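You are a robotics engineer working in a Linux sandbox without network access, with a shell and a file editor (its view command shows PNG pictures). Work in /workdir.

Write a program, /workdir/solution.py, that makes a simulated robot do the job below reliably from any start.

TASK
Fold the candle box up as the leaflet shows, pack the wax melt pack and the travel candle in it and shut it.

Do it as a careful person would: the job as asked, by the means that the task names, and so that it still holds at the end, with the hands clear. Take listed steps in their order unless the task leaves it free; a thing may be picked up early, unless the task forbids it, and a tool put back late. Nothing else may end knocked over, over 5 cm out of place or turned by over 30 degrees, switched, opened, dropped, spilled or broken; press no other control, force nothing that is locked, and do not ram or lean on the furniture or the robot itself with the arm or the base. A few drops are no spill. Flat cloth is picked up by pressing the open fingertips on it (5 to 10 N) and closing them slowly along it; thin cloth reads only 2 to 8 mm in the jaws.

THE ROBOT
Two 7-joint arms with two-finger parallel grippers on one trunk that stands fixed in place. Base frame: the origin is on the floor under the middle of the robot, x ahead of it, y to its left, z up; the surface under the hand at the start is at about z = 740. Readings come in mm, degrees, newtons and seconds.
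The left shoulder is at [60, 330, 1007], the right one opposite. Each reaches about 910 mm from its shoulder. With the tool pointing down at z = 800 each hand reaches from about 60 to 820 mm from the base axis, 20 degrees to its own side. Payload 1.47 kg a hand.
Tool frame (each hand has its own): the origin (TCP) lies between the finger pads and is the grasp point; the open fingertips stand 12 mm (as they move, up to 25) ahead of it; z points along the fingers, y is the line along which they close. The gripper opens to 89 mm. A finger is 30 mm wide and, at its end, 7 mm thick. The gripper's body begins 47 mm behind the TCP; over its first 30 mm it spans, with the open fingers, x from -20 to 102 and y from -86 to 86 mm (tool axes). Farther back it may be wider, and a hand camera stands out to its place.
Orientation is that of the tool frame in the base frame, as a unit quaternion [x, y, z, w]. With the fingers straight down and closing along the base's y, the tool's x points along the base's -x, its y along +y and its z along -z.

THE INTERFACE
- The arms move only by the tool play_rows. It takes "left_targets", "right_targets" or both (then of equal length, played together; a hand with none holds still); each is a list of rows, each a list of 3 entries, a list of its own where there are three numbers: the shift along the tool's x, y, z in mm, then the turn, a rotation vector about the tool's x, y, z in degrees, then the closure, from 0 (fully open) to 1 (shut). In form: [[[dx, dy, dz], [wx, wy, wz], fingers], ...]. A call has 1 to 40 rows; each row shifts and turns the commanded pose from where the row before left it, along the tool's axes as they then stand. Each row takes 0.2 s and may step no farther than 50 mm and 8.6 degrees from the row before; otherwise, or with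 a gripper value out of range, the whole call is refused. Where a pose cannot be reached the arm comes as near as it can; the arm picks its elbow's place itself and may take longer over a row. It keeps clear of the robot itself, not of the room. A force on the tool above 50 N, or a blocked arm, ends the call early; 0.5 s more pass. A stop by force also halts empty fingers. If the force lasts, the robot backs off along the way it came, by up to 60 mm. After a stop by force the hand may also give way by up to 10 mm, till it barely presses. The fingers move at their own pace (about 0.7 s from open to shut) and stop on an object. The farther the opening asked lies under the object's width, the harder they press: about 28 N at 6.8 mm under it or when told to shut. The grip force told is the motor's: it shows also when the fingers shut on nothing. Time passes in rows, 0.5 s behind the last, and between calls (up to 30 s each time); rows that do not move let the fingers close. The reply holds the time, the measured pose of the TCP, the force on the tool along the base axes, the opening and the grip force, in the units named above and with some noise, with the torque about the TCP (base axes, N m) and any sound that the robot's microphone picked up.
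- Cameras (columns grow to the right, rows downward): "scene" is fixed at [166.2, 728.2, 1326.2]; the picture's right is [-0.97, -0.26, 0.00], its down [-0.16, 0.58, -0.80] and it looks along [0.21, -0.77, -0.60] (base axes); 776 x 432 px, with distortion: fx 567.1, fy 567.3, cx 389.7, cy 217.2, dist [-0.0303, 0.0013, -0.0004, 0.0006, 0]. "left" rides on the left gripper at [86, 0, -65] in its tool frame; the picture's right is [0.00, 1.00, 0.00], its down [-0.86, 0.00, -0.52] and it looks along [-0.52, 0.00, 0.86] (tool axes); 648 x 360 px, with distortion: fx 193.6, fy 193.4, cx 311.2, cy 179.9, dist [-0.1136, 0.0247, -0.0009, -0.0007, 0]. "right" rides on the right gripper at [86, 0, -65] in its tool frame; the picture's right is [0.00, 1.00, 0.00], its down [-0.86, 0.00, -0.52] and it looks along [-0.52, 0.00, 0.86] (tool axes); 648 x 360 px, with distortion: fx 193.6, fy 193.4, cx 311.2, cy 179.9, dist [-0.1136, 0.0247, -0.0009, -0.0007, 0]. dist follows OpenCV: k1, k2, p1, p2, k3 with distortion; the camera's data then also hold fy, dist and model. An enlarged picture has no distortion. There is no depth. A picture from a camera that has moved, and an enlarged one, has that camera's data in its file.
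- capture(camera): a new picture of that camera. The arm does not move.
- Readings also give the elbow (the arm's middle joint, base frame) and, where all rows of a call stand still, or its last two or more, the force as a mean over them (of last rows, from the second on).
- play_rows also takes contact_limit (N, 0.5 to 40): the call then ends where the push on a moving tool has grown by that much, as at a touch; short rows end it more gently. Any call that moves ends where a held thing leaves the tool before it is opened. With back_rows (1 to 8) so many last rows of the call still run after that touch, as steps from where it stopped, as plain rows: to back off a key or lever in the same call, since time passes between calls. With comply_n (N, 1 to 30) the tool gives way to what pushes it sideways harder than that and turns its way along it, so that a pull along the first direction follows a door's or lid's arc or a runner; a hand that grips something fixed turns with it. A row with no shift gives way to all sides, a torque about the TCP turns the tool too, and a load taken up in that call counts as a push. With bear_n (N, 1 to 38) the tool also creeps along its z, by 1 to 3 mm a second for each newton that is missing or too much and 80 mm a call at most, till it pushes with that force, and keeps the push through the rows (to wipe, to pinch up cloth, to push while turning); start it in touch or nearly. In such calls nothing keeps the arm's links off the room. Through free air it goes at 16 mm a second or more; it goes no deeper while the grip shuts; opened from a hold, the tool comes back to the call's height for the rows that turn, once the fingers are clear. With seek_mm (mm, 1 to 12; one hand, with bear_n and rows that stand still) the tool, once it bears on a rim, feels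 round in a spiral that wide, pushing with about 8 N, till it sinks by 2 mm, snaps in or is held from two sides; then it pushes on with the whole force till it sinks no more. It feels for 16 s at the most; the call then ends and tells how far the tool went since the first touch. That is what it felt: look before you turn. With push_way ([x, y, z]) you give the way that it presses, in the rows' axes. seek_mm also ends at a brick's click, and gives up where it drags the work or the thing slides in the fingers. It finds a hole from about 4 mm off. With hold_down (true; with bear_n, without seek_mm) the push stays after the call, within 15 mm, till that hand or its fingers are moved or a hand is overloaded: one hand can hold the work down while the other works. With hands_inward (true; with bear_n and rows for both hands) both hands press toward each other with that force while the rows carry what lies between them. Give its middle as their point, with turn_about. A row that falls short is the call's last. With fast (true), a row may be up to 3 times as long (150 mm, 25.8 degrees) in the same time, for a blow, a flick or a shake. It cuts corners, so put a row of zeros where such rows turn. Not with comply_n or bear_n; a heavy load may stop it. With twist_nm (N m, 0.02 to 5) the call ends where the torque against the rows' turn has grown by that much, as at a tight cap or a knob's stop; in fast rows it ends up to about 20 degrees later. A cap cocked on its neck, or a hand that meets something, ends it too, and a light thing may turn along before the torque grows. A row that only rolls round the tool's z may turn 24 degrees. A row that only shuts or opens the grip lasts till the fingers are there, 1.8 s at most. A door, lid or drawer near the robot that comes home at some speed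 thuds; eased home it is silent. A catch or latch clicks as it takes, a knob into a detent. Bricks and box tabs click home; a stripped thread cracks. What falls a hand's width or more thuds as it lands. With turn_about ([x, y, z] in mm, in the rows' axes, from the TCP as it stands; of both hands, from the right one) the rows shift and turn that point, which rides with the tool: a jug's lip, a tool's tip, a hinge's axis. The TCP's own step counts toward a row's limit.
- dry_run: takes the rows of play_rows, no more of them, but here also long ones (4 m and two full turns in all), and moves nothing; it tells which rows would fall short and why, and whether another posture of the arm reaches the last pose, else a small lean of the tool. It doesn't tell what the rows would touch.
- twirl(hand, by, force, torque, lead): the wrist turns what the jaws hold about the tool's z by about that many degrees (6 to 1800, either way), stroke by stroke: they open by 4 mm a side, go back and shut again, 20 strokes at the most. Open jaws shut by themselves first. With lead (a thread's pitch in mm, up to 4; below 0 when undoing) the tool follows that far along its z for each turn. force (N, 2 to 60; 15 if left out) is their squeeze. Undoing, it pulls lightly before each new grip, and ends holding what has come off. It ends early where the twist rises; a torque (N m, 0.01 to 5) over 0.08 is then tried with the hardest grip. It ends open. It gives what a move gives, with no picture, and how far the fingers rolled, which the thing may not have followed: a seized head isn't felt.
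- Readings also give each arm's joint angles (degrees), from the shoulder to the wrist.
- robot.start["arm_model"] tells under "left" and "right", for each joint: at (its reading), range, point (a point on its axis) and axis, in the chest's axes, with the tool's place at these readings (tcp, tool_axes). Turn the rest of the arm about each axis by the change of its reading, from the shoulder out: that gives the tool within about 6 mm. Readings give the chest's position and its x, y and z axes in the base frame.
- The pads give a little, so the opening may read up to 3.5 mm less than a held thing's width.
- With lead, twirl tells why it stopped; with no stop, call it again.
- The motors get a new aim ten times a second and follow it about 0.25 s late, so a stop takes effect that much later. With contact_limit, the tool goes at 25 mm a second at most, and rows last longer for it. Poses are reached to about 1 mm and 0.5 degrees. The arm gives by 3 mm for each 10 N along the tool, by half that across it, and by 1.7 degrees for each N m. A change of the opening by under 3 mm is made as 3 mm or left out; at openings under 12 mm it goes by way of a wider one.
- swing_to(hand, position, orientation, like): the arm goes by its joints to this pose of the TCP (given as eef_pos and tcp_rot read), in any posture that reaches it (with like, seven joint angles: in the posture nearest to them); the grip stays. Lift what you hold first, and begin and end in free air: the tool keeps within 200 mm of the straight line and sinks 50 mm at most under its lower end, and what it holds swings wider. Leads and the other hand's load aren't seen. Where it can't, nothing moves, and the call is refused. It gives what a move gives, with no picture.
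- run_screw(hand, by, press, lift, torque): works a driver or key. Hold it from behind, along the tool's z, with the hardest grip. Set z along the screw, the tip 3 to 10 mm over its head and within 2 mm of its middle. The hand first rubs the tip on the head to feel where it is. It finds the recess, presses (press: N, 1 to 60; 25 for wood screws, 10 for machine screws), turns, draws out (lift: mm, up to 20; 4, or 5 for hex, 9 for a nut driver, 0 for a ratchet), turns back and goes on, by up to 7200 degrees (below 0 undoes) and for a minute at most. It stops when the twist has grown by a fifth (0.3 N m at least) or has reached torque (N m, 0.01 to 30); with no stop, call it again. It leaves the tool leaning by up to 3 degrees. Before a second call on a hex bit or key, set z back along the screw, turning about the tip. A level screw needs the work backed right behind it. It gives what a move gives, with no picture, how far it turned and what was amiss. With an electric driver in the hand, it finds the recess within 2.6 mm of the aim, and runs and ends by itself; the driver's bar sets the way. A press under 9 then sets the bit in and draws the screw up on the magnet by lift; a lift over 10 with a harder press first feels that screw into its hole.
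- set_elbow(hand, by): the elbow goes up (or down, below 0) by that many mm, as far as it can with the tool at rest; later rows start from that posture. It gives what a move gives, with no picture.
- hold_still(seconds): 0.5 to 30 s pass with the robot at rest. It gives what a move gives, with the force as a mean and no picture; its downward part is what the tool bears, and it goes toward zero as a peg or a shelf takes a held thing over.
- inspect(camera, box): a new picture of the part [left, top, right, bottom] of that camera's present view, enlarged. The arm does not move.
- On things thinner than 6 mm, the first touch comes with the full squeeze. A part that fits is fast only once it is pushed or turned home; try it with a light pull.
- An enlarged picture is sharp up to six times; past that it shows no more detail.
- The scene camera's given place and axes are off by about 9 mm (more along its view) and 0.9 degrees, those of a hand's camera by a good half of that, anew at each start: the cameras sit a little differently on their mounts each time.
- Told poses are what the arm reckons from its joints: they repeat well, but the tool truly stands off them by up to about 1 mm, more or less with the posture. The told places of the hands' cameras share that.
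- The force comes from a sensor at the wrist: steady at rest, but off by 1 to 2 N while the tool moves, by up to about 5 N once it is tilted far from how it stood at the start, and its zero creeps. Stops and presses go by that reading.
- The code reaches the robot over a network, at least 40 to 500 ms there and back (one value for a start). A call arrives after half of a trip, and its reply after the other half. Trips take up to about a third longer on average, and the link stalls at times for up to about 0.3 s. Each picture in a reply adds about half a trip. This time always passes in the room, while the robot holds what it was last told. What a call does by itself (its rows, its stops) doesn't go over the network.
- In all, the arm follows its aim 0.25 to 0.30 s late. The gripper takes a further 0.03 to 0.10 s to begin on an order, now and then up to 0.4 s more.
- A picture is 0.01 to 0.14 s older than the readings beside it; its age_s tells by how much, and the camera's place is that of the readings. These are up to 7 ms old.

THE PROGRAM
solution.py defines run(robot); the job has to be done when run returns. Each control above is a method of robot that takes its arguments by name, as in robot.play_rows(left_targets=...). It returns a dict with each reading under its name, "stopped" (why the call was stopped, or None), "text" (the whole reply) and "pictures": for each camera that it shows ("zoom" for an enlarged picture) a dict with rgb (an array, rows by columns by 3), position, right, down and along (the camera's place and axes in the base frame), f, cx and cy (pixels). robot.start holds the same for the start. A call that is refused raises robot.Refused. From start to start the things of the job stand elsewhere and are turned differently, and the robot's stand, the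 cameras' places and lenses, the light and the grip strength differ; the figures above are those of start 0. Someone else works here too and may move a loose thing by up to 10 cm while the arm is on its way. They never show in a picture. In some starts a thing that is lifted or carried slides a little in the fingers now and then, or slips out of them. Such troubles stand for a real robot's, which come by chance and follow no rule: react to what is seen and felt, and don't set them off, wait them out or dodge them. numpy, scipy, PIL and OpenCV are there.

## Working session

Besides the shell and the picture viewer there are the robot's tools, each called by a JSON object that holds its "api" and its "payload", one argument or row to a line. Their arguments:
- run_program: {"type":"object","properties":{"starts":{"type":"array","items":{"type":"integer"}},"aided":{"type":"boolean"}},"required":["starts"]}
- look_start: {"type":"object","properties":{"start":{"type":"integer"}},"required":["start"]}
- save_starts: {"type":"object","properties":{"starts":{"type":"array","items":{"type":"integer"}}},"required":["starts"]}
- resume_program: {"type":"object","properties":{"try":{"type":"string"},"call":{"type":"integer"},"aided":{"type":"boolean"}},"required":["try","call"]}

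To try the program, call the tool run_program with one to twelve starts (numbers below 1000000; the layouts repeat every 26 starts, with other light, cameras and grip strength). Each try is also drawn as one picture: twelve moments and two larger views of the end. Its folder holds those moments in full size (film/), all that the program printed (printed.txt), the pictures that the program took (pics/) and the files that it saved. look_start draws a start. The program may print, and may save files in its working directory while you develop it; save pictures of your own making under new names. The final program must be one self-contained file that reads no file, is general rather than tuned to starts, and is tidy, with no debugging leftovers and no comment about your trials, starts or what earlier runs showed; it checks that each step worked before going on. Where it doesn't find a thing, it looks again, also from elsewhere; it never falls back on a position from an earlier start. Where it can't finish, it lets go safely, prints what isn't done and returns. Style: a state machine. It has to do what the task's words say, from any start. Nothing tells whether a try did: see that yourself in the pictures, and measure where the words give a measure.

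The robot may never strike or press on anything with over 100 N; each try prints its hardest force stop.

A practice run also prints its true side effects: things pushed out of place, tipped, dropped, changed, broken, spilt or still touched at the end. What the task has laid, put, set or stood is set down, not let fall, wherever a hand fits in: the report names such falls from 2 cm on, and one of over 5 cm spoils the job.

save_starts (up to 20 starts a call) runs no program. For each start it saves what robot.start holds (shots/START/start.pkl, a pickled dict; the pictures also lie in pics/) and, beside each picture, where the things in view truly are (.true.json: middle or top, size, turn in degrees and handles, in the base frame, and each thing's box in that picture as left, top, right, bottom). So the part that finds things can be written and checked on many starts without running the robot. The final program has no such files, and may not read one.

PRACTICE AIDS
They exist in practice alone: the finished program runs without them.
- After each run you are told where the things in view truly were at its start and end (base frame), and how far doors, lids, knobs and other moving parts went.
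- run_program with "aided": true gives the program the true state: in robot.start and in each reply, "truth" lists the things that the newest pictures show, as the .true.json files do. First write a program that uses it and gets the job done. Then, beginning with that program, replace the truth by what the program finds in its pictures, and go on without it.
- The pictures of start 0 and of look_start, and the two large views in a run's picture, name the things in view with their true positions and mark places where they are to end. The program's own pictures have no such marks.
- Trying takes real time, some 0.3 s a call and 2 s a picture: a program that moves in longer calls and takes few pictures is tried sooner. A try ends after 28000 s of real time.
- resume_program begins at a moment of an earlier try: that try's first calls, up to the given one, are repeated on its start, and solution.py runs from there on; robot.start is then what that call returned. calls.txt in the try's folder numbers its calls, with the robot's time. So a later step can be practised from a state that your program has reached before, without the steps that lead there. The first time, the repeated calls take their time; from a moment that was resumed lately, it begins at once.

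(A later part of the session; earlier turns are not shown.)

{"api": "run_program", "payload": {
  "starts": [0,1,6,7,8,9,10,11,13,16,20,230],
  "aided": true
}}

```text
start 0: the program ran to its end; ended at 642 s after 358 calls; force stops 0; side effects: wax melt pack was let fall 3 cm into its place; picture: runs/084_start0/film.png
truly, at the start (base frame, mm): candle box middle [325.0, 135.0, 741.0], turned -172.0 degrees; wax melt pack middle [508.0, -74.0, 752.0], turned -130.0 degrees; candle box inside top [325.0, 134.0, 743.0], turned -172.0 degrees; travel candle middle [535.0, 172.0, 754.0], turned -81.0 degrees; candle box left lid wing middle [426.0, -17.0, 741.0], turned to 0.0 degrees (shut 90.0, open 0.0); candle box left back ear middle [424.0, 65.0, 741.0], turned to 0.0 degrees (shut 90.0, open 0.0); candle box lid middle [347.0, -25.0, 741.0], turned to -0.0 degrees (shut 90.0, open 0.0); candle box lid flap middle [358.0, -99.0, 741.0], turned to 0.0 degrees (shut 90.0, open 0.0); box leaflet middle [688.0, 72.0, 873.0], turned -91.0 degrees; candle box back wall middle [337.0, 52.0, 741.0], turned to -0.0 degrees (shut 90.0, open 0.0); candle box left side middle [413.0, 148.0, 741.0], turned to -0.0 degrees (shut 90.0, open 0.0); candle box right lid wing middle [270.0, -39.0, 741.0], turned to 0.0 degrees (shut 90.0, open 0.0); candle box left front ear middle [401.0, 232.0, 741.0], turned to -0.0 degrees (shut 90.0, open 0.0); candle box right back ear middle [249.0, 41.0, 741.0], turned to 0.0 degrees (shut 90.0, open 0.0); candle box wall top middle [310.0, 241.0, 741.0], turned to 0.0 degrees (shut 90.0, open 0.0); candle box inner wall middle [307.0, 263.0, 741.0], turned to 0.0 degrees (shut 90.0, open 0.0)
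truly, at the end (base frame, mm): candle box middle [330.0, 88.0, 741.0], turned -180.0 degrees; wax melt pack middle [370.0, 82.0, 755.0], turned -180.0 degrees; candle box inside top [330.0, 87.0, 743.0], turned -180.0 degrees; travel candle middle [369.0, 111.0, 781.0], turned -55.0 degrees; yellow t-shirt middle [340.0, 436.0, 768.0], its own corners (two of the hem, then the upper outer ends) [[277.0, 454.0, 742.0], [306.0, 367.0, 742.0], [336.0, 340.0, 741.0], [296.0, 518.0, 741.0]], the middle of its top edge [440.0, 415.0, 742.0], 20% lying open; pink tray middle [630.0, -323.0, 754.0], turned -90.0 degrees; candle box wall top middle [330.0, 149.0, 781.0], turned to 76.7 degrees (shut 90.0, open 0.0); candle box front wall middle [330.0, 153.0, 761.0], turned to 89.4 degrees (shut 90.0, open 0.0); candle box inner wall middle [330.0, 146.0, 763.0], turned to 102.0 degrees (shut 90.0, open 0.0); candle box left side middle [399.0, 89.0, 761.0], turned to 88.4 degrees (shut 90.0, open 0.0); candle box right side middle [260.0, 88.0, 761.0], turned to 88.0 degrees (shut 90.0, open 0.0); towel middle [369.0, -261.0, 759.0], its own corners [[276.0, -264.0, 741.0], [359.0, -305.0, 741.0], [493.0, -282.0, 741.0], [440.0, -256.0, 772.0]], 20% lying open; candle box left lid wing middle [405.0, -39.0, 820.0], turned to 46.8 degrees (shut 90.0, open 0.0); candle box lid flap middle [331.0, -83.0, 868.0], turned to 54.7 degrees (shut 90.0, open 0.0); candle box left back ear middle [378.0, 26.0, 761.0], turned to 84.3 degrees (shut 90.0, open 0.0); candle box right back ear middle [283.0, 25.0, 762.0], turned to 83.9 degrees (shut 90.0, open 0.0)
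truly, parts that move: candle box left lid wing turns from 90 (shut) to 0 (open) degrees: 0 at the start, -0.4 to 95.4 on the way, 46.8 at the end; candle box left back ear turns from 90 (shut) to 0 (open) degrees: 0 at the start, 0 to 141.8 on the way, 84.3 at the end; candle box lid turns from 90 (shut) to 0 (open) degrees: -0 at the start, -1.5 to 11.3 on the way, 0.3 at the end; candle box lid flap turns from 90 (shut) to 0 (open) degrees: 0 at the start, 0 to 99.5 on the way, 54.7 at the end; candle box back wall turns from 90 (shut) to 0 (open) degrees: -0 at the start, -0.9 to 90.7 on the way, 45.1 at the end; candle box left side turns from 90 (shut) to 0 (open) degrees: -0 at the start, -0.1 to 126.6 on the way, 88.4 at the end; candle box right lid wing turns from 90 (shut) to 0 (open) degrees: 0 at the start, 0 to 96 on the way, 48.4 at the end; candle box left front ear turns from 90 (shut) to 0 (open) degrees: -0 at the start, -0 to 142.2 on the way, 89.5 at the end
pack_wax: the wax melt pack slipped out.
pack_wax: a finger was stopped above the wax melt pack.
pack_candle: the travel candle slipped out.
Not done: pack candle and the steps after it.

start 1: the program ran to its end; ended at 684 s after 384 calls; force stops 1, the hardest at 50 N; side effects: wax melt pack was let fall 3 cm into its place; picture: runs/084_start1/film.png
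truly, at the start (base frame, mm): candle box middle [428.0, 170.0, 741.0], turned 177.0 degrees; wax melt pack middle [539.0, -69.0, 752.0], turned -20.0 degrees; candle box inside top [428.0, 168.0, 743.0], turned 177.0 degrees; travel candle middle [565.0, 193.0, 754.0], turned -109.0 degrees; candle box front wall middle [432.0, 253.0, 741.0], turned to -0.0 degrees (shut 90.0, open 0.0); candle box wall top middle [433.0, 276.0, 741.0], turned to 0.0 degrees (shut 90.0, open 0.0); candle box right front ear middle [344.0, 259.0, 741.0], turned to -0.0 degrees (shut 90.0, open 0.0); candle box inner wall middle [434.0, 299.0, 741.0], turned to 0.0 degrees (shut 90.0, open 0.0); candle box right side middle [339.0, 174.0, 741.0], turned to 0.0 degrees (shut 90.0, open 0.0); candle box lid flap middle [416.0, -66.0, 741.0], turned to 0.0 degrees (shut 90.0, open 0.0); candle box left front ear middle [520.0, 250.0, 741.0], turned to -0.0 degrees (shut 90.0, open 0.0); candle box left side middle [517.0, 165.0, 741.0], turned to -0.0 degrees (shut 90.0, open 0.0); yellow t-shirt middle [390.0, 436.0, 768.0], its own corners (two of the hem, then the upper outer ends) [[327.0, 454.0, 742.0], [356.0, 367.0, 742.0], [386.0, 340.0, 741.0], [346.0, 518.0, 741.0]], the middle of its top edge [490.0, 415.0, 742.0], 21% lying open; candle box lid middle [420.0, 8.0, 741.0], turned to -0.0 degrees (shut 90.0, open 0.0); candle box right lid wing middle [341.0, 9.0, 741.0], turned to 0.0 degrees (shut 90.0, open 0.0); candle box back wall middle [424.0, 86.0, 741.0], turned to -0.0 degrees (shut 90.0, open 0.0)
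truly, at the end (base frame, mm): candle box middle [369.0, 107.0, 741.0], turned 178.0 degrees; wax melt pack middle [409.0, 100.0, 755.0], turned -2.0 degrees; candle box inside top [369.0, 105.0, 743.0], turned 178.0 degrees; travel candle middle [409.0, 128.0, 781.0], turned -103.0 degrees; candle box lid flap middle [363.0, -67.0, 867.0], turned to 55.0 degrees (shut 90.0, open 0.0); candle box left lid wing middle [438.0, -24.0, 820.0], turned to 48.1 degrees (shut 90.0, open 0.0); candle box lid middle [364.0, -27.0, 810.0], turned to 0.3 degrees (shut 90.0, open 0.0); candle box wall top middle [371.0, 168.0, 781.0], turned to 77.7 degrees (shut 90.0, open 0.0); candle box right lid wing middle [290.0, -19.0, 820.0], turned to 48.4 degrees (shut 90.0, open 0.0); candle box left side middle [439.0, 104.0, 761.0], turned to 88.3 degrees (shut 90.0, open 0.0); candle box inner wall middle [371.0, 164.0, 763.0], turned to 101.0 degrees (shut 90.0, open 0.0); candle box front wall middle [372.0, 171.0, 761.0], turned to 89.4 degrees (shut 90.0, open 0.0); candle box left back ear middle [414.0, 42.0, 761.0], turned to 84.1 degrees (shut 90.0, open 0.0); candle box right side middle [301.0, 109.0, 761.0], turned to 91.5 degrees (shut 90.0, open 0.0); candle box right back ear middle [321.0, 47.0, 760.0], turned to 87.4 degrees (shut 90.0, open 0.0); candle box back wall middle [366.0, 29.0, 755.0], turned to 44.3 degrees (shut 90.0, open 0.0)
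truly, parts that move: candle box front wall turns from 90 (shut) to 0 (open) degrees: -0 at the start, -2.8 to 91.7 on the way, 89.4 at the end; candle box wall top turns from 90 (shut) to 0 (open) degrees: 0 at the start, -0.1 to 83.4 on the way, 77.7 at the end; candle box right front ear turns from 90 (shut) to 0 (open) degrees: -0 at the start, -0 to 142.4 on the way, 89.5 at the end; candle box inner wall turns from 90 (shut) to 0 (open) degrees: 0 at the start, 0 to 121.3 on the way, 101 at the end; candle box right side turns from 90 (shut) to 0 (open) degrees: 0 at the start, -0.1 to 121.7 on the way, 91.5 at the end; candle box lid flap turns from 90 (shut) to 0 (open) degrees: 0 at the start, -0.2 to 99.4 on the way, 55 at the end; candle box left front ear turns from 90 (shut) to 0 (open) degrees: -0 at the start, -0 to 141.7 on the way, 89.5 at the end; candle box left side turns from 90 (shut) to 0 (open) degrees: -0 at the start, -0 to 126.1 on the way, 88.3 at the end
pack_wax: the wax melt pack slipped out.
pack_wax: a finger was stopped above the wax melt pack.
pack_wax: stopped in row 3 (right hand): the force on the tool passed its limit at 50 N (the readings are from after the stop); the commanded pose is now the measured one.
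pack_candle: the travel candle slipped out.
pack_candle: the travel candle was not found.
pack_candle: the travel candle was not found.
pack_candle: the travel candle was not found.
Not done: pack candle and the steps after it.

start 6: the program ran to its end; ended at 759 s after 389 calls; force stops 0; side effects: none; picture: runs/084_start6/film.png
truly, at the start (base frame, mm): candle box middle [455.0, -68.0, 741.0], turned 144.0 degrees; wax melt pack middle [618.0, -197.0, 752.0], turned 29.0 degrees; candle box inside top [454.0, -69.0, 743.0], turned 144.0 degrees; travel candle middle [613.0, 71.0, 754.0], turned -90.0 degrees; candle box right front ear middle [434.0, 53.0, 741.0], turned to -0.0 degrees (shut 90.0, open 0.0); yellow t-shirt middle [440.0, 286.0, 768.0], its own corners (two of the hem, then the upper outer ends) [[377.0, 304.0, 742.0], [406.0, 217.0, 742.0], [436.0, 190.0, 741.0], [396.0, 368.0, 741.0]], the middle of its top edge [540.0, 265.0, 742.0], 20% lying open; candle box inner wall middle [531.0, 37.0, 741.0], turned to 0.0 degrees (shut 90.0, open 0.0); candle box wall top middle [518.0, 18.0, 741.0], turned to 0.0 degrees (shut 90.0, open 0.0); candle box front wall middle [505.0, 0.0, 741.0], turned to -0.0 degrees (shut 90.0, open 0.0); candle box right side middle [384.0, -16.0, 741.0], turned to 0.0 degrees (shut 90.0, open 0.0); candle box left lid wing middle [422.0, -248.0, 741.0], turned to 0.0 degrees (shut 90.0, open 0.0); candle box lid middle [360.0, -199.0, 741.0], turned to -0.0 degrees (shut 90.0, open 0.0); candle box lid flap middle [317.0, -259.0, 741.0], turned to 0.0 degrees (shut 90.0, open 0.0); candle box left front ear middle [577.0, -51.0, 741.0], turned to -0.0 degrees (shut 90.0, open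 0.0); candle box left back ear middle [478.0, -187.0, 741.0], turned to 0.0 degrees (shut 90.0, open 0.0); candle box back wall middle [406.0, -136.0, 741.0], turned to -0.0 degrees (shut 90.0, open 0.0)
truly, at the end (base frame, mm): candle box middle [435.0, -39.0, 741.0], turned -177.0 degrees; wax melt pack middle [413.0, -49.0, 755.0], turned -177.0 degrees; candle box inside top [435.0, -41.0, 743.0], turned -177.0 degrees; travel candle middle [466.0, -52.0, 757.0], turned -60.0 degrees; candle box lid middle [442.0, -172.0, 812.0], turned to 0.4 degrees (shut 90.0, open 0.0); candle box lid flap middle [444.0, -210.0, 869.0], turned to 54.8 degrees (shut 90.0, open 0.0); candle box left lid wing middle [516.0, -162.0, 821.0], turned to 47.2 degrees (shut 90.0, open 0.0); candle box right lid wing middle [368.0, -170.0, 821.0], turned to 48.4 degrees (shut 90.0, open 0.0); candle box wall top middle [432.0, 22.0, 781.0], turned to 79.7 degrees (shut 90.0, open 0.0); candle box left back ear middle [486.0, -100.0, 762.0], turned to 84.0 degrees (shut 90.0, open 0.0); candle box left side middle [505.0, -35.0, 761.0], turned to 88.0 degrees (shut 90.0, open 0.0); candle box back wall middle [439.0, -117.0, 756.0], turned to 45.5 degrees (shut 90.0, open 0.0); candle box right back ear middle [391.0, -104.0, 761.0], turned to 84.6 degrees (shut 90.0, open 0.0); candle box inner wall middle [432.0, 18.0, 762.0], turned to 99.1 degrees (shut 90.0, open 0.0); candle box right side middle [366.0, -43.0, 761.0], turned to 88.6 degrees (shut 90.0, open 0.0); candle box front wall middle [432.0, 25.0, 761.0], turned to 89.3 degrees (shut 90.0, open 0.0)
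truly, parts that move: candle box right front ear turns from 90 (shut) to 0 (open) degrees: -0 at the start, -0 to 142.7 on the way, 89.5 at the end; candle box inner wall turns from 90 (shut) to 0 (open) degrees: 0 at the start, 0 to 121.3 on the way, 99.1 at the end; candle box wall top turns from 90 (shut) to 0 (open) degrees: 0 at the start, -0.1 to 83 on the way, 79.7 at the end; candle box front wall turns from 90 (shut) to 0 (open) degrees: -0 at the start, -1.8 to 91.7 on the way, 89.3 at the end; candle box right side turns from 90 (shut) to 0 (open) degrees: 0 at the start, 0 to 126.5 on the way, 88.6 at the end; candle box left lid wing turns from 90 (shut) to 0 (open) degrees: 0 at the start, -0.5 to 95.3 on the way, 47.2 at the end; candle box lid turns from 90 (shut) to 0 (open) degrees: -0 at the start, -0.4 to 11.2 on the way, 0.4 at the end; candle box lid flap turns from 90 (shut) to 0 (open) degrees: 0 at the start, 0 to 98.8 on the way, 54.8 at the end
pack_wax: the wax melt pack slipped out.
pack_candle: the travel candle slipped out.
pack_candle: the travel candle is not in the fingers.
pack_candle: a finger was stopped above the travel candle.
pack_candle: the travel candle is not to be seen in the box.
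pack_candle: the travel candle did not reach the box's floor.
Not done: pack candle and the steps after it.

start 7: the program ran to its end; ended at 523 s after 293 calls; force stops 0; side effects: wax melt pack was let fall 2 cm into its place; picture: runs/084_start7/film.png
truly, at the start (base frame, mm): candle box middle [319.0, 143.0, 741.0], turned -166.0 degrees; wax melt pack middle [522.0, -33.0, 752.0], turned 166.0 degrees; candle box inside top [319.0, 141.0, 743.0], turned -166.0 degrees; travel candle middle [517.0, 217.0, 754.0], turned -112.0 degrees; folded yellow t-shirt middle [620.0, 428.0, 771.0], turned -89.0 degrees; yellow t-shirt middle [340.0, 436.0, 768.0], its own corners (two of the hem, then the upper outer ends) [[277.0, 454.0, 742.0], [306.0, 367.0, 742.0], [336.0, 340.0, 741.0], [296.0, 518.0, 741.0]], the middle of its top edge [440.0, 415.0, 742.0], 20% lying open; candle box left lid wing middle [436.0, 3.0, 741.0], turned to 0.0 degrees (shut 90.0, open 0.0); folded yellow t-shirt middle [630.0, 432.0, 750.0], turned -91.0 degrees; candle box lid flap middle [378.0, -86.0, 741.0], turned to 0.0 degrees (shut 90.0, open 0.0); candle box lid middle [359.0, -14.0, 741.0], turned to -0.0 degrees (shut 90.0, open 0.0); box leaflet middle [691.0, 42.0, 873.0], turned -92.0 degrees; candle box left back ear middle [425.0, 85.0, 741.0], turned to 0.0 degrees (shut 90.0, open 0.0); candle box back wall middle [340.0, 62.0, 741.0], turned to -0.0 degrees (shut 90.0, open 0.0); candle box right lid wing middle [284.0, -36.0, 741.0], turned to 0.0 degrees (shut 90.0, open 0.0); candle box left front ear middle [383.0, 247.0, 741.0], turned to -0.0 degrees (shut 90.0, open 0.0); towel middle [369.0, -261.0, 759.0], its own corners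 [[276.0, -264.0, 741.0], [359.0, -305.0, 741.0], [493.0, -282.0, 741.0], [440.0, -256.0, 772.0]], 20% lying open
truly, at the end (base frame, mm): candle box middle [341.0, 109.0, 741.0], turned -180.0 degrees; wax melt pack middle [378.0, 104.0, 768.0], turned 102.0 degrees; candle box inside top [341.0, 107.0, 743.0], turned -180.0 degrees; travel candle middle [517.0, 217.0, 754.0], turned -112.0 degrees; candle box left side middle [410.0, 109.0, 761.0], turned to 88.4 degrees (shut 90.0, open 0.0); candle box left back ear middle [388.0, 46.0, 761.0], turned to 84.4 degrees (shut 90.0, open 0.0); candle box left lid wing middle [416.0, -18.0, 821.0], turned to 46.4 degrees (shut 90.0, open 0.0); candle box left front ear middle [386.0, 170.0, 762.0], turned to 89.5 degrees (shut 90.0, open 0.0); candle box wall top middle [341.0, 170.0, 781.0], turned to 76.8 degrees (shut 90.0, open 0.0); candle box back wall middle [341.0, 31.0, 755.0], turned to 45.2 degrees (shut 90.0, open 0.0); candle box inner wall middle [341.0, 166.0, 763.0], turned to 101.8 degrees (shut 90.0, open 0.0); candle box front wall middle [341.0, 173.0, 761.0], turned to 89.4 degrees (shut 90.0, open 0.0); candle box lid middle [341.0, -24.0, 812.0], turned to 0.5 degrees (shut 90.0, open 0.0); candle box right back ear middle [294.0, 46.0, 761.0], turned to 84.7 degrees (shut 90.0, open 0.0); candle box right side middle [272.0, 108.0, 761.0], turned to 88.8 degrees (shut 90.0, open 0.0); candle box lid flap middle [342.0, -63.0, 869.0], turned to 54.7 degrees (shut 90.0, open 0.0)
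truly, parts that move: candle box left lid wing turns from 90 (shut) to 0 (open) degrees: 0 at the start, -0.7 to 94.9 on the way, 46.4 at the end; candle box lid flap turns from 90 (shut) to 0 (open) degrees: 0 at the start, 0 to 99.5 on the way, 54.7 at the end; candle box lid turns from 90 (shut) to 0 (open) degrees: -0 at the start, -0.1 to 11.3 on the way, 0.5 at the end; candle box left back ear turns from 90 (shut) to 0 (open) degrees: 0 at the start, -0.6 to 141.6 on the way, 84.4 at the end; candle box back wall turns from 90 (shut) to 0 (open) degrees: -0 at the start, -0.9 to 90.7 on the way, 45.2 at the end; candle box right lid wing turns from 90 (shut) to 0 (open) degrees: 0 at the start, 0 to 96.1 on the way, 48.2 at the end; candle box left front ear turns from 90 (shut) to 0 (open) degrees: -0 at the start, -0.2 to 141.5 on the way, 89.5 at the end; candle box right back ear turns from 90 (shut) to 0 (open) degrees: 0 at the start, 0 to 142.8 on the way, 84.7 at the end
pack_wax: the wax melt pack slipped out.
pack_wax: a pose was out of reach.
The right hand could not draw back fully: a pose was out of reach.
pack_wax: a pose was out of reach.
The right hand could not draw back fully: a pose was out of reach.
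pack_wax: a pose was out of reach.
The right hand could not draw back fully: a pose was out of reach.
pack_wax: a pose was out of reach.
The right hand could not draw back fully: a pose was out of reach.
Not done: pack wax and the steps after it.

start 8: the program ran to its end; ended at 638 s after 276 calls; force stops 0; side effects: wax melt pack was let fall 3 cm into its place; picture: runs/084_start8/film.png
truly, at the start (base frame, mm): candle box middle [436.0, -4.0, 741.0], turned 170.0 degrees; wax melt pack middle [610.0, -216.0, 752.0], turned 137.0 degrees; candle box inside top [436.0, -6.0, 743.0], turned 170.0 degrees; travel candle middle [617.0, 73.0, 754.0], turned -82.0 degrees; candle box lid middle [407.0, -164.0, 741.0], turned to -0.0 degrees (shut 90.0, open 0.0); candle box lid flap middle [393.0, -237.0, 741.0], turned to 0.0 degrees (shut 90.0, open 0.0); candle box left lid wing middle [484.0, -181.0, 741.0], turned to 0.0 degrees (shut 90.0, open 0.0); candle box right lid wing middle [329.0, -152.0, 741.0], turned to 0.0 degrees (shut 90.0, open 0.0); candle box back wall middle [421.0, -87.0, 741.0], turned to -0.0 degrees (shut 90.0, open 0.0); candle box left back ear middle [508.0, -102.0, 741.0], turned to 0.0 degrees (shut 90.0, open 0.0); yellow t-shirt middle [440.0, 286.0, 768.0], its own corners (two of the hem, then the upper outer ends) [[377.0, 304.0, 742.0], [406.0, 217.0, 742.0], [436.0, 190.0, 741.0], [396.0, 368.0, 741.0]], the middle of its top edge [540.0, 265.0, 742.0], 20% lying open; candle box right back ear middle [334.0, -70.0, 741.0], turned to 0.0 degrees (shut 90.0, open 0.0); candle box inner wall middle [459.0, 123.0, 741.0], turned to 0.0 degrees (shut 90.0, open 0.0); candle box wall top middle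 [455.0, 101.0, 741.0], turned to 0.0 degrees (shut 90.0, open 0.0); candle box right front ear middle [364.0, 95.0, 741.0], turned to -0.0 degrees (shut 90.0, open 0.0); candle box front wall middle [451.0, 78.0, 741.0], turned to -0.0 degrees (shut 90.0, open 0.0)
truly, at the end (base frame, mm): candle box middle [437.0, -35.0, 741.0], turned -180.0 degrees; wax melt pack middle [478.0, -43.0, 768.0], turned 167.0 degrees; candle box inside top [437.0, -37.0, 743.0], turned -180.0 degrees; travel candle middle [617.0, 73.0, 754.0], turned -82.0 degrees; candle box left side middle [506.0, -34.0, 761.0], turned to 88.6 degrees (shut 90.0, open 0.0); candle box left back ear middle [484.0, -97.0, 761.0], turned to 84.7 degrees (shut 90.0, open 0.0); candle box left lid wing middle [511.0, -160.0, 822.0], turned to 48.1 degrees (shut 90.0, open 0.0); candle box back wall middle [437.0, -113.0, 756.0], turned to 46.3 degrees (shut 90.0, open 0.0); candle box wall top middle [436.0, 26.0, 781.0], turned to 81.3 degrees (shut 90.0, open 0.0); candle box inner wall middle [437.0, 22.0, 762.0], turned to 97.6 degrees (shut 90.0, open 0.0); candle box front wall middle [436.0, 29.0, 761.0], turned to 89.3 degrees (shut 90.0, open 0.0); candle box lid middle [437.0, -166.0, 813.0], turned to 0.6 degrees (shut 90.0, open 0.0); candle box right back ear middle [390.0, -98.0, 761.0], turned to 84.7 degrees (shut 90.0, open 0.0); candle box right side middle [367.0, -35.0, 761.0], turned to 88.6 degrees (shut 90.0, open 0.0); candle box lid flap middle [438.0, -203.0, 870.0], turned to 56.1 degrees (shut 90.0, open 0.0); candle box right lid wing middle [364.0, -161.0, 822.0], turned to 49.0 degrees (shut 90.0, open 0.0)
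truly, parts that move: candle box lid turns from 90 (shut) to 0 (open) degrees: -0 at the start, -1.6 to 11.3 on the way, 0.6 at the end; candle box lid flap turns from 90 (shut) to 0 (open) degrees: 0 at the start, -0.4 to 99.4 on the way, 56.1 at the end; candle box left lid wing turns from 90 (shut) to 0 (open) degrees: 0 at the start, -0.4 to 95.5 on the way, 48.1 at the end; candle box right lid wing turns from 90 (shut) to 0 (open) degrees: 0 at the start, -0.1 to 95.7 on the way, 49 at the end; candle box back wall turns from 90 (shut) to 0 (open) degrees: -0 at the start, -0.6 to 90.7 on the way, 46.3 at the end; candle box left back ear turns from 90 (shut) to 0 (open) degrees: 0 at the start, -0.6 to 141.2 on the way, 84.7 at the end; candle box right back ear turns from 90 (shut) to 0 (open) degrees: 0 at the start, 0 to 142.6 on the way, 84.7 at the end; candle box inner wall turns from 90 (shut) to 0 (open) degrees: 0 at the start, 0 to 121.3 on the way, 97.6 at the end
pack_wax: the wax melt pack slipped out.
pack_wax: a pose was out of reach.
The right hand could not draw back fully: a pose was out of reach.
pack_wax: a pose was out of reach.
The right hand could not draw back fully: a pose was out of reach.
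pack_wax: a pose was out of reach.
The right hand could not draw back fully: a pose was out of reach.
pack_wax: a pose was out of reach.
The right hand could not draw back fully: a pose was out of reach.
Not done: pack wax and the steps after it.

start 9: the program ran to its end; ended at 650 s after 310 calls; force stops 0; side effects: travel candle was let fall 5 cm into its place; picture: runs/084_start9/film.png
truly, at the start (base frame, mm): candle box middle [362.0, -7.0, 741.0], turned 165.0 degrees; wax melt pack middle [560.0, -187.0, 752.0], turned 152.0 degrees; candle box inside top [361.0, -8.0, 743.0], turned 165.0 degrees; travel candle middle [579.0, 110.0, 754.0], turned -65.0 degrees; candle box left lid wing middle [397.0, -186.0, 741.0], turned to 0.0 degrees (shut 90.0, open 0.0); candle box left back ear middle [426.0, -109.0, 741.0], turned to 0.0 degrees (shut 90.0, open 0.0); towel middle [419.0, -361.0, 759.0], its own corners [[326.0, -364.0, 741.0], [409.0, -405.0, 741.0], [543.0, -382.0, 741.0], [490.0, -356.0, 772.0]], 20% lying open; candle box lid middle [321.0, -164.0, 741.0], turned to 0.0 degrees (shut 90.0, open 0.0); candle box left side middle [447.0, -29.0, 741.0], turned to -0.0 degrees (shut 90.0, open 0.0); candle box lid flap middle [302.0, -235.0, 741.0], turned to 0.0 degrees (shut 90.0, open 0.0); candle box back wall middle [341.0, -88.0, 741.0], turned to -0.0 degrees (shut 90.0, open 0.0); box leaflet middle [745.0, -69.0, 873.0], turned -88.0 degrees; candle box inner wall middle [394.0, 118.0, 741.0], turned to 0.0 degrees (shut 90.0, open 0.0); candle box wall top middle [388.0, 96.0, 741.0], turned to 0.0 degrees (shut 90.0, open 0.0); candle box front wall middle [383.0, 74.0, 741.0], turned to -0.0 degrees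 (shut 90.0, open 0.0); candle box right front ear middle [297.0, 98.0, 741.0], turned to -0.0 degrees (shut 90.0, open 0.0)
truly, at the end (base frame, mm): candle box middle [480.0, 7.0, 741.0], turned 180.0 degrees; wax melt pack middle [455.0, 5.0, 755.0], turned -1.0 degrees; candle box inside top [480.0, 5.0, 743.0], turned 180.0 degrees; travel candle middle [516.0, 3.0, 757.0], turned -63.0 degrees; candle box wall top middle [480.0, 68.0, 781.0], turned to 78.7 degrees (shut 90.0, open 0.0); candle box right front ear middle [435.0, 68.0, 762.0], turned to 89.5 degrees (shut 90.0, open 0.0); candle box inner wall middle [480.0, 64.0, 763.0], turned to 100.0 degrees (shut 90.0, open 0.0); candle box front wall middle [480.0, 71.0, 761.0], turned to 89.4 degrees (shut 90.0, open 0.0); candle box right side middle [411.0, 7.0, 761.0], turned to 88.5 degrees (shut 90.0, open 0.0); candle box left front ear middle [526.0, 67.0, 762.0], turned to 89.5 degrees (shut 90.0, open 0.0); candle box lid flap middle [479.0, -163.0, 869.0], turned to 54.9 degrees (shut 90.0, open 0.0); candle box left side middle [550.0, 6.0, 761.0], turned to 88.5 degrees (shut 90.0, open 0.0); candle box right back ear middle [432.0, -56.0, 761.0], turned to 84.6 degrees (shut 90.0, open 0.0); candle box back wall middle [480.0, -71.0, 756.0], turned to 45.7 degrees (shut 90.0, open 0.0); candle box left back ear middle [527.0, -56.0, 761.0], turned to 84.5 degrees (shut 90.0, open 0.0); candle box right lid wing middle [406.0, -119.0, 821.0], turned to 48.8 degrees (shut 90.0, open 0.0)
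truly, parts that move: candle box left lid wing turns from 90 (shut) to 0 (open) degrees: 0 at the start, -0.7 to 95.3 on the way, 48.4 at the end; candle box left back ear turns from 90 (shut) to 0 (open) degrees: 0 at the start, 0 to 141.7 on the way, 84.5 at the end; candle box lid turns from 90 (shut) to 0 (open) degrees: 0 at the start, -0.1 to 11.2 on the way, 0.5 at the end; candle box left side turns from 90 (shut) to 0 (open) degrees: -0 at the start, -0 to 129.1 on the way, 88.5 at the end; candle box lid flap turns from 90 (shut) to 0 (open) degrees: 0 at the start, 0 to 99 on the way, 54.9 at the end; candle box back wall turns from 90 (shut) to 0 (open) degrees: -0 at the start, -0.6 to 90.6 on the way, 45.7 at the end; candle box inner wall turns from 90 (shut) to 0 (open) degrees: 0 at the start, 0 to 121.1 on the way, 100 at the end; candle box wall top turns from 90 (shut) to 0 (open) degrees: 0 at the start, -0.1 to 84 on the way, 78.7 at the end
pack_wax: the wax melt pack slipped out.
pack_candle: the travel candle slipped out.
The box is folded, packed and shut.

start 10: the program ran to its end; ended at 623 s after 327 calls; force stops 0; side effects: travel candle was let fall 5 cm into its place; picture: runs/084_start10/film.png
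truly, at the start (base frame, mm): candle box middle [365.0, 159.0, 741.0], turned -149.0 degrees; wax melt pack middle [567.0, -112.0, 752.0], turned 60.0 degrees; candle box inside top [366.0, 157.0, 743.0], turned -149.0 degrees; travel candle middle [575.0, 211.0, 754.0], turned -109.0 degrees; candle box lid flap middle [486.0, -44.0, 741.0], turned to 0.0 degrees (shut 90.0, open 0.0); yellow t-shirt middle [390.0, 436.0, 768.0], its own corners (two of the hem, then the upper outer ends) [[327.0, 454.0, 742.0], [356.0, 367.0, 742.0], [386.0, 340.0, 741.0], [346.0, 518.0, 741.0]], the middle of its top edge [490.0, 415.0, 742.0], 20% lying open; candle box lid middle [448.0, 20.0, 741.0], turned to -0.0 degrees (shut 90.0, open 0.0); candle box right lid wing middle [382.0, -23.0, 741.0], turned to 0.0 degrees (shut 90.0, open 0.0); candle box left lid wing middle [517.0, 58.0, 741.0], turned to 0.0 degrees (shut 90.0, open 0.0); candle box left front ear middle [397.0, 277.0, 741.0], turned to -0.0 degrees (shut 90.0, open 0.0); candle box back wall middle [408.0, 87.0, 741.0], turned to -0.0 degrees (shut 90.0, open 0.0); candle box right back ear middle [332.0, 42.0, 741.0], turned to 0.0 degrees (shut 90.0, open 0.0); candle box left side middle [441.0, 205.0, 741.0], turned to -0.0 degrees (shut 90.0, open 0.0); towel middle [419.0, -261.0, 759.0], its own corners [[326.0, -264.0, 741.0], [409.0, -305.0, 741.0], [543.0, -282.0, 741.0], [490.0, -256.0, 772.0]], 20% lying open; candle box left back ear middle [483.0, 133.0, 741.0], turned to 0.0 degrees (shut 90.0, open 0.0); candle box inner wall middle [298.0, 270.0, 741.0], turned to 0.0 degrees (shut 90.0, open 0.0)
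truly, at the end (base frame, mm): candle box middle [478.0, 104.0, 741.0], turned 179.0 degrees; wax melt pack middle [455.0, 101.0, 755.0], turned 179.0 degrees; candle box inside top [478.0, 102.0, 743.0], turned 179.0 degrees; travel candle middle [508.0, 92.0, 757.0], turned -133.0 degrees; candle box wall top middle [479.0, 165.0, 781.0], turned to 75.6 degrees (shut 90.0, open 0.0); candle box right front ear middle [433.0, 165.0, 762.0], turned to 89.5 degrees (shut 90.0, open 0.0); candle box inner wall middle [479.0, 161.0, 763.0], turned to 103.0 degrees (shut 90.0, open 0.0); candle box front wall middle [479.0, 168.0, 761.0], turned to 89.5 degrees (shut 90.0, open 0.0); candle box right side middle [409.0, 104.0, 761.0], turned to 88.4 degrees (shut 90.0, open 0.0); candle box left front ear middle [524.0, 164.0, 762.0], turned to 89.5 degrees (shut 90.0, open 0.0); candle box lid flap middle [476.0, -70.0, 867.0], turned to 54.7 degrees (shut 90.0, open 0.0); candle box left side middle [548.0, 103.0, 761.0], turned to 88.4 degrees (shut 90.0, open 0.0); candle box right back ear middle [430.0, 41.0, 761.0], turned to 84.2 degrees (shut 90.0, open 0.0); candle box left back ear middle [525.0, 40.0, 761.0], turned to 84.3 degrees (shut 90.0, open 0.0); candle box back wall middle [477.0, 26.0, 755.0], turned to 44.6 degrees (shut 90.0, open 0.0); candle box right lid wing middle [403.0, -24.0, 820.0], turned to 48.8 degrees (shut 90.0, open 0.0)
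truly, parts that move: candle box lid flap turns from 90 (shut) to 0 (open) degrees: 0 at the start, -0.1 to 99.1 on the way, 54.7 at the end; candle box lid turns from 90 (shut) to 0 (open) degrees: -0 at the start, -2.2 to 10.2 on the way, 0.2 at the end; candle box right lid wing turns from 90 (shut) to 0 (open) degrees: 0 at the start, 0 to 96.4 on the way, 48.8 at the end; candle box left lid wing turns from 90 (shut) to 0 (open) degrees: 0 at the start, -0.3 to 94.6 on the way, 46.7 at the end; candle box left front ear turns from 90 (shut) to 0 (open) degrees: -0 at the start, -0.3 to 140.9 on the way, 89.5 at the end; candle box back wall turns from 90 (shut) to 0 (open) degrees: -0 at the start, -0.9 to 90.7 on the way, 44.6 at the end; candle box right back ear turns from 90 (shut) to 0 (open) degrees: 0 at the start, -0.1 to 142.1 on the way, 84.2 at the end; candle box left side turns from 90 (shut) to 0 (open) degrees: -0 at the start, -0 to 126.2 on the way, 88.4 at the end
pack_wax: the wax melt pack slipped out.
pack_candle: the travel candle slipped out.
The box is folded, packed and shut.

start 11: the program ran to its end; ended at 618 s after 371 calls; force stops 0; side effects: none; picture: runs/084_start11/film.png
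truly, at the start (base frame, mm): candle box middle [427.0, 68.0, 741.0], turned -176.0 degrees; wax melt pack middle [583.0, -178.0, 752.0], turned -92.0 degrees; candle box inside top [427.0, 66.0, 743.0], turned -176.0 degrees; travel candle middle [569.0, 170.0, 754.0], turned -93.0 degrees; candle box lid flap middle [442.0, -168.0, 741.0], turned to 0.0 degrees (shut 90.0, open 0.0); candle box lid middle [437.0, -94.0, 741.0], turned to -0.0 degrees (shut 90.0, open 0.0); candle box right lid wing middle [359.0, -102.0, 741.0], turned to 0.0 degrees (shut 90.0, open 0.0); candle box left lid wing middle [516.0, -92.0, 741.0], turned to 0.0 degrees (shut 90.0, open 0.0); towel middle [419.0, -311.0, 759.0], its own corners [[326.0, -314.0, 741.0], [409.0, -355.0, 741.0], [543.0, -332.0, 741.0], [490.0, -306.0, 772.0]], 20% lying open; candle box inner wall middle [418.0, 197.0, 741.0], turned to 0.0 degrees (shut 90.0, open 0.0); candle box wall top middle [420.0, 174.0, 741.0], turned to 0.0 degrees (shut 90.0, open 0.0); candle box front wall middle [421.0, 151.0, 741.0], turned to -0.0 degrees (shut 90.0, open 0.0); candle box back wall middle [432.0, -16.0, 741.0], turned to -0.0 degrees (shut 90.0, open 0.0); candle box right front ear middle [333.0, 147.0, 741.0], turned to -0.0 degrees (shut 90.0, open 0.0); candle box left front ear middle [509.0, 158.0, 741.0], turned to -0.0 degrees (shut 90.0, open 0.0); candle box right back ear middle [344.0, -21.0, 741.0], turned to 0.0 degrees (shut 90.0, open 0.0)
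truly, at the end (base frame, mm): candle box middle [480.0, 56.0, 741.0], turned -180.0 degrees; wax melt pack middle [458.0, 48.0, 755.0], turned 3.0 degrees; candle box inside top [480.0, 54.0, 743.0], turned -180.0 degrees; travel candle middle [520.0, 46.0, 757.0], turned -124.0 degrees; candle box wall top middle [480.0, 117.0, 781.0], turned to 76.8 degrees (shut 90.0, open 0.0); candle box inner wall middle [480.0, 113.0, 763.0], turned to 101.9 degrees (shut 90.0, open 0.0); candle box front wall middle [480.0, 120.0, 761.0], turned to 89.4 degrees (shut 90.0, open 0.0); candle box lid flap middle [480.0, -118.0, 866.0], turned to 54.5 degrees (shut 90.0, open 0.0); candle box right side middle [410.0, 56.0, 761.0], turned to 88.8 degrees (shut 90.0, open 0.0); candle box left front ear middle [525.0, 117.0, 762.0], turned to 89.5 degrees (shut 90.0, open 0.0); candle box left side middle [549.0, 56.0, 761.0], turned to 88.4 degrees (shut 90.0, open 0.0); candle box right back ear middle [433.0, -7.0, 761.0], turned to 84.6 degrees (shut 90.0, open 0.0); candle box left back ear middle [527.0, -7.0, 761.0], turned to 84.2 degrees (shut 90.0, open 0.0); candle box back wall middle [480.0, -22.0, 755.0], turned to 44.1 degrees (shut 90.0, open 0.0); candle box lid middle [480.0, -78.0, 810.0], turned to 0.2 degrees (shut 90.0, open 0.0); candle box right lid wing middle [406.0, -73.0, 819.0], turned to 48.1 degrees (shut 90.0, open 0.0)
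truly, parts that move: candle box lid flap turns from 90 (shut) to 0 (open) degrees: 0 at the start, -0.1 to 99.3 on the way, 54.5 at the end; candle box lid turns from 90 (shut) to 0 (open) degrees: -0 at the start, -0.5 to 9.9 on the way, 0.2 at the end; candle box right lid wing turns from 90 (shut) to 0 (open) degrees: 0 at the start, 0 to 96.1 on the way, 48.1 at the end; candle box left lid wing turns from 90 (shut) to 0 (open) degrees: 0 at the start, -0.8 to 95 on the way, 47 at the end; candle box inner wall turns from 90 (shut) to 0 (open) degrees: 0 at the start, 0 to 120.9 on the way, 101.9 at the end; candle box wall top turns from 90 (shut) to 0 (open) degrees: 0 at the start, -0.1 to 82.7 on the way, 76.8 at the end; candle box front wall turns from 90 (shut) to 0 (open) degrees: -0 at the start, -1.9 to 91.6 on the way, 89.4 at the end; candle box back wall turns from 90 (shut) to 0 (open) degrees: -0 at the start, -0.9 to 90.6 on the way, 44.1 at the end
pack_wax: the wax melt pack slipped out.
pack_candle: the travel candle slipped out.
pack_candle: a finger was stopped above the travel candle.
pack_candle: the travel candle is not in the fingers.
pack_candle: a finger was stopped above the travel candle.
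The box is folded, packed and shut.

start 13: the program ran to its end; ended at 550 s after 286 calls; force stops 0; side effects: wax melt pack was let fall 2 cm into its place; picture: runs/084_start13/film.png
truly, at the start (base frame, mm): candle box middle [384.0, 93.0, 741.0], turned 174.0 degrees; wax melt pack middle [532.0, -108.0, 752.0], turned 26.0 degrees; candle box inside top [384.0, 91.0, 743.0], turned 174.0 degrees; travel candle middle [548.0, 204.0, 754.0], turned -73.0 degrees; candle box left lid wing middle [445.0, -79.0, 741.0], turned to 0.0 degrees (shut 90.0, open 0.0); candle box lid flap middle [359.0, -142.0, 741.0], turned to 0.0 degrees (shut 90.0, open 0.0); candle box lid middle [367.0, -69.0, 741.0], turned to -0.0 degrees (shut 90.0, open 0.0); candle box inner wall middle [398.0, 221.0, 741.0], turned to 0.0 degrees (shut 90.0, open 0.0); towel middle [369.0, -261.0, 759.0], its own corners [[275.0, -264.0, 741.0], [359.0, -305.0, 741.0], [493.0, -282.0, 741.0], [440.0, -256.0, 772.0]], 20% lying open; candle box wall top middle [395.0, 199.0, 741.0], turned to 0.0 degrees (shut 90.0, open 0.0); candle box left front ear middle [481.0, 168.0, 741.0], turned to -0.0 degrees (shut 90.0, open 0.0); candle box left back ear middle [463.0, 1.0, 741.0], turned to 0.0 degrees (shut 90.0, open 0.0); candle box front wall middle [393.0, 176.0, 741.0], turned to -0.0 degrees (shut 90.0, open 0.0); candle box back wall middle [375.0, 9.0, 741.0], turned to -0.0 degrees (shut 90.0, open 0.0); candle box right lid wing middle [289.0, -63.0, 741.0], turned to 0.0 degrees (shut 90.0, open 0.0); yellow t-shirt middle [340.0, 436.0, 768.0], its own corners (two of the hem, then the upper outer ends) [[277.0, 454.0, 742.0], [306.0, 367.0,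 742.0], [336.0, 340.0, 741.0], [296.0, 518.0, 741.0]], the middle of its top edge [440.0, 415.0, 742.0], 20% lying open
truly, at the end (base frame, mm): candle box middle [363.0, 112.0, 741.0], turned 180.0 degrees; wax melt pack middle [396.0, 99.0, 768.0], turned -81.0 degrees; candle box inside top [363.0, 110.0, 743.0], turned 180.0 degrees; travel candle middle [548.0, 204.0, 754.0], turned -73.0 degrees; candle box left lid wing middle [437.0, -17.0, 820.0], turned to 46.8 degrees (shut 90.0, open 0.0); candle box lid flap middle [362.0, -61.0, 867.0], turned to 54.6 degrees (shut 90.0, open 0.0); candle box lid middle [363.0, -22.0, 811.0], turned to 0.3 degrees (shut 90.0, open 0.0); candle box left back ear middle [410.0, 49.0, 761.0], turned to 84.3 degrees (shut 90.0, open 0.0); candle box right lid wing middle [289.0, -16.0, 820.0], turned to 48.3 degrees (shut 90.0, open 0.0); candle box left side middle [433.0, 111.0, 761.0], turned to 88.4 degrees (shut 90.0, open 0.0); candle box back wall middle [363.0, 34.0, 755.0], turned to 44.7 degrees (shut 90.0, open 0.0); yellow t-shirt middle [340.0, 436.0, 768.0], its own corners (two of the hem, then the upper outer ends) [[277.0, 454.0, 742.0], [306.0, 367.0, 742.0], [336.0, 340.0, 741.0], [296.0, 518.0, 741.0]], the middle of its top edge [440.0, 415.0, 742.0], 21% lying open; candle box wall top middle [364.0, 173.0, 781.0], turned to 76.0 degrees (shut 90.0, open 0.0); candle box right back ear middle [316.0, 49.0, 761.0], turned to 84.6 degrees (shut 90.0, open 0.0); box leaflet middle [698.0, 30.0, 873.0], turned -90.0 degrees; candle box front wall middle [364.0, 176.0, 761.0], turned to 89.4 degrees (shut 90.0, open 0.0)
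truly, parts that move: candle box left lid wing turns from 90 (shut) to 0 (open) degrees: 0 at the start, -0.4 to 95.1 on the way, 46.8 at the end; candle box lid flap turns from 90 (shut) to 0 (open) degrees: 0 at the start, -0.1 to 99.2 on the way, 54.6 at the end; candle box lid turns from 90 (shut) to 0 (open) degrees: -0 at the start, -1.3 to 10.6 on the way, 0.3 at the end; candle box inner wall turns from 90 (shut) to 0 (open) degrees: 0 at the start, 0 to 120.7 on the way, 102.6 at the end; candle box wall top turns from 90 (shut) to 0 (open) degrees: 0 at the start, 0 to 82.6 on the way, 76 at the end; candle box left front ear turns from 90 (shut) to 0 (open) degrees: -0 at the start, -0 to 142.2 on the way, 89.5 at the end; candle box left back ear turns from 90 (shut) to 0 (open) degrees: 0 at the start, -0.3 to 141.8 on the way, 84.3 at the end; candle box front wall turns from 90 (shut) to 0 (open) degrees: -0 at the start, -1.2 to 91.6 on the way, 89.4 at the end
pack_wax: the wax melt pack slipped out.
pack_wax: a pose was out of reach.
pack_wax: a pose was out of reach.
pack_wax: a pose was out of reach.
pack_wax: a pose was out of reach.
Not done: pack wax and the steps after it.

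start 16: the program ran to its end; ended at 700 s after 385 calls; force stops 0; side effects: none; picture: runs/084_start16/film.png
truly, at the start (base frame, mm): candle box middle [500.0, 71.0, 741.0], turned 168.0 degrees; wax melt pack middle [688.0, -126.0, 752.0], turned 0.0 degrees; candle box inside top [500.0, 70.0, 743.0], turned 168.0 degrees; travel candle middle [683.0, 164.0, 754.0], turned -92.0 degrees; candle box lid middle [466.0, -87.0, 741.0], turned to -0.0 degrees (shut 90.0, open 0.0); candle box lid flap middle [450.0, -160.0, 741.0], turned to 0.0 degrees (shut 90.0, open 0.0); candle box right lid wing middle [388.0, -73.0, 741.0], turned to 0.0 degrees (shut 90.0, open 0.0); candle box left lid wing middle [542.0, -107.0, 741.0], turned to 0.0 degrees (shut 90.0, open 0.0); candle box back wall middle [482.0, -11.0, 741.0], turned to -0.0 degrees (shut 90.0, open 0.0); candle box right back ear middle [396.0, 9.0, 741.0], turned to 0.0 degrees (shut 90.0, open 0.0); candle box left back ear middle [569.0, -29.0, 741.0], turned to 0.0 degrees (shut 90.0, open 0.0); towel middle [519.0, -311.0, 759.0], its own corners [[425.0, -314.0, 741.0], [509.0, -355.0, 741.0], [643.0, -332.0, 741.0], [590.0, -306.0, 772.0]], 20% lying open; candle box right front ear middle [432.0, 173.0, 741.0], turned to -0.0 degrees (shut 90.0, open 0.0); candle box right side middle [413.0, 90.0, 741.0], turned to 0.0 degrees (shut 90.0, open 0.0); candle box left side middle [587.0, 52.0, 741.0], turned to -0.0 degrees (shut 90.0, open 0.0); yellow t-shirt middle [490.0, 386.0, 768.0], its own corners (two of the hem, then the upper outer ends) [[427.0, 404.0, 742.0], [456.0, 317.0, 742.0], [486.0, 290.0, 741.0], [446.0, 468.0, 741.0]], the middle of its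 top edge [590.0, 365.0, 742.0], 20% lying open
truly, at the end (base frame, mm): candle box middle [476.0, 53.0, 741.0], turned 174.0 degrees; wax melt pack middle [450.0, 53.0, 755.0], turned 174.0 degrees; candle box inside top [476.0, 51.0, 743.0], turned 174.0 degrees; travel candle middle [506.0, 42.0, 757.0], turned -142.0 degrees; candle box wall top middle [482.0, 114.0, 781.0], turned to 79.8 degrees (shut 90.0, open 0.0); candle box right side middle [407.0, 60.0, 761.0], turned to 88.5 degrees (shut 90.0, open 0.0); candle box right lid wing middle [389.0, -74.0, 814.0], turned to 48.2 degrees (shut 90.0, open 0.0); candle box right back ear middle [423.0, -5.0, 761.0], turned to 83.4 degrees (shut 90.0, open 0.0); candle box inner wall middle [482.0, 110.0, 762.0], turned to 99.0 degrees (shut 90.0, open 0.0); candle box lid middle [462.0, -86.0, 804.0], turned to 0.4 degrees (shut 90.0, open 0.0); candle box front wall middle [482.0, 117.0, 761.0], turned to 89.3 degrees (shut 90.0, open 0.0); candle box lid flap middle [458.0, -130.0, 856.0], turned to 54.5 degrees (shut 90.0, open 0.0); yellow t-shirt middle [490.0, 386.0, 768.0], its own corners (two of the hem, then the upper outer ends) [[427.0, 404.0, 742.0], [456.0, 317.0, 742.0], [486.0, 290.0, 741.0], [446.0, 468.0, 741.0]], the middle of its top edge [590.0, 365.0, 742.0], 20% lying open; candle box back wall middle [468.0, -26.0, 754.0], turned to 39.2 degrees (shut 90.0, open 0.0); candle box left back ear middle [516.0, -13.0, 760.0], turned to 87.5 degrees (shut 90.0, open 0.0); candle box left side middle [544.0, 46.0, 761.0], turned to 92.0 degrees (shut 90.0, open 0.0)
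truly, parts that move: candle box lid turns from 90 (shut) to 0 (open) degrees: -0 at the start, -0.5 to 10.6 on the way, 0.4 at the end; candle box lid flap turns from 90 (shut) to 0 (open) degrees: 0 at the start, -0.1 to 98.7 on the way, 54.5 at the end; candle box right lid wing turns from 90 (shut) to 0 (open) degrees: 0 at the start, 0 to 95.8 on the way, 48.2 at the end; candle box left lid wing turns from 90 (shut) to 0 (open) degrees: 0 at the start, -0.2 to 95.4 on the way, 48 at the end; candle box back wall turns from 90 (shut) to 0 (open) degrees: -0 at the start, -0.6 to 90.7 on the way, 39.2 at the end; candle box right back ear turns from 90 (shut) to 0 (open) degrees: 0 at the start, 0 to 142.6 on the way, 83.4 at the end; candle box left back ear turns from 90 (shut) to 0 (open) degrees: 0 at the start, 0 to 141.7 on the way, 87.5 at the end; candle box right front ear turns from 90 (shut) to 0 (open) degrees: -0 at the start, -0 to 142.4 on the way, 89.5 at the end
pack_wax: the wax melt pack slipped out.
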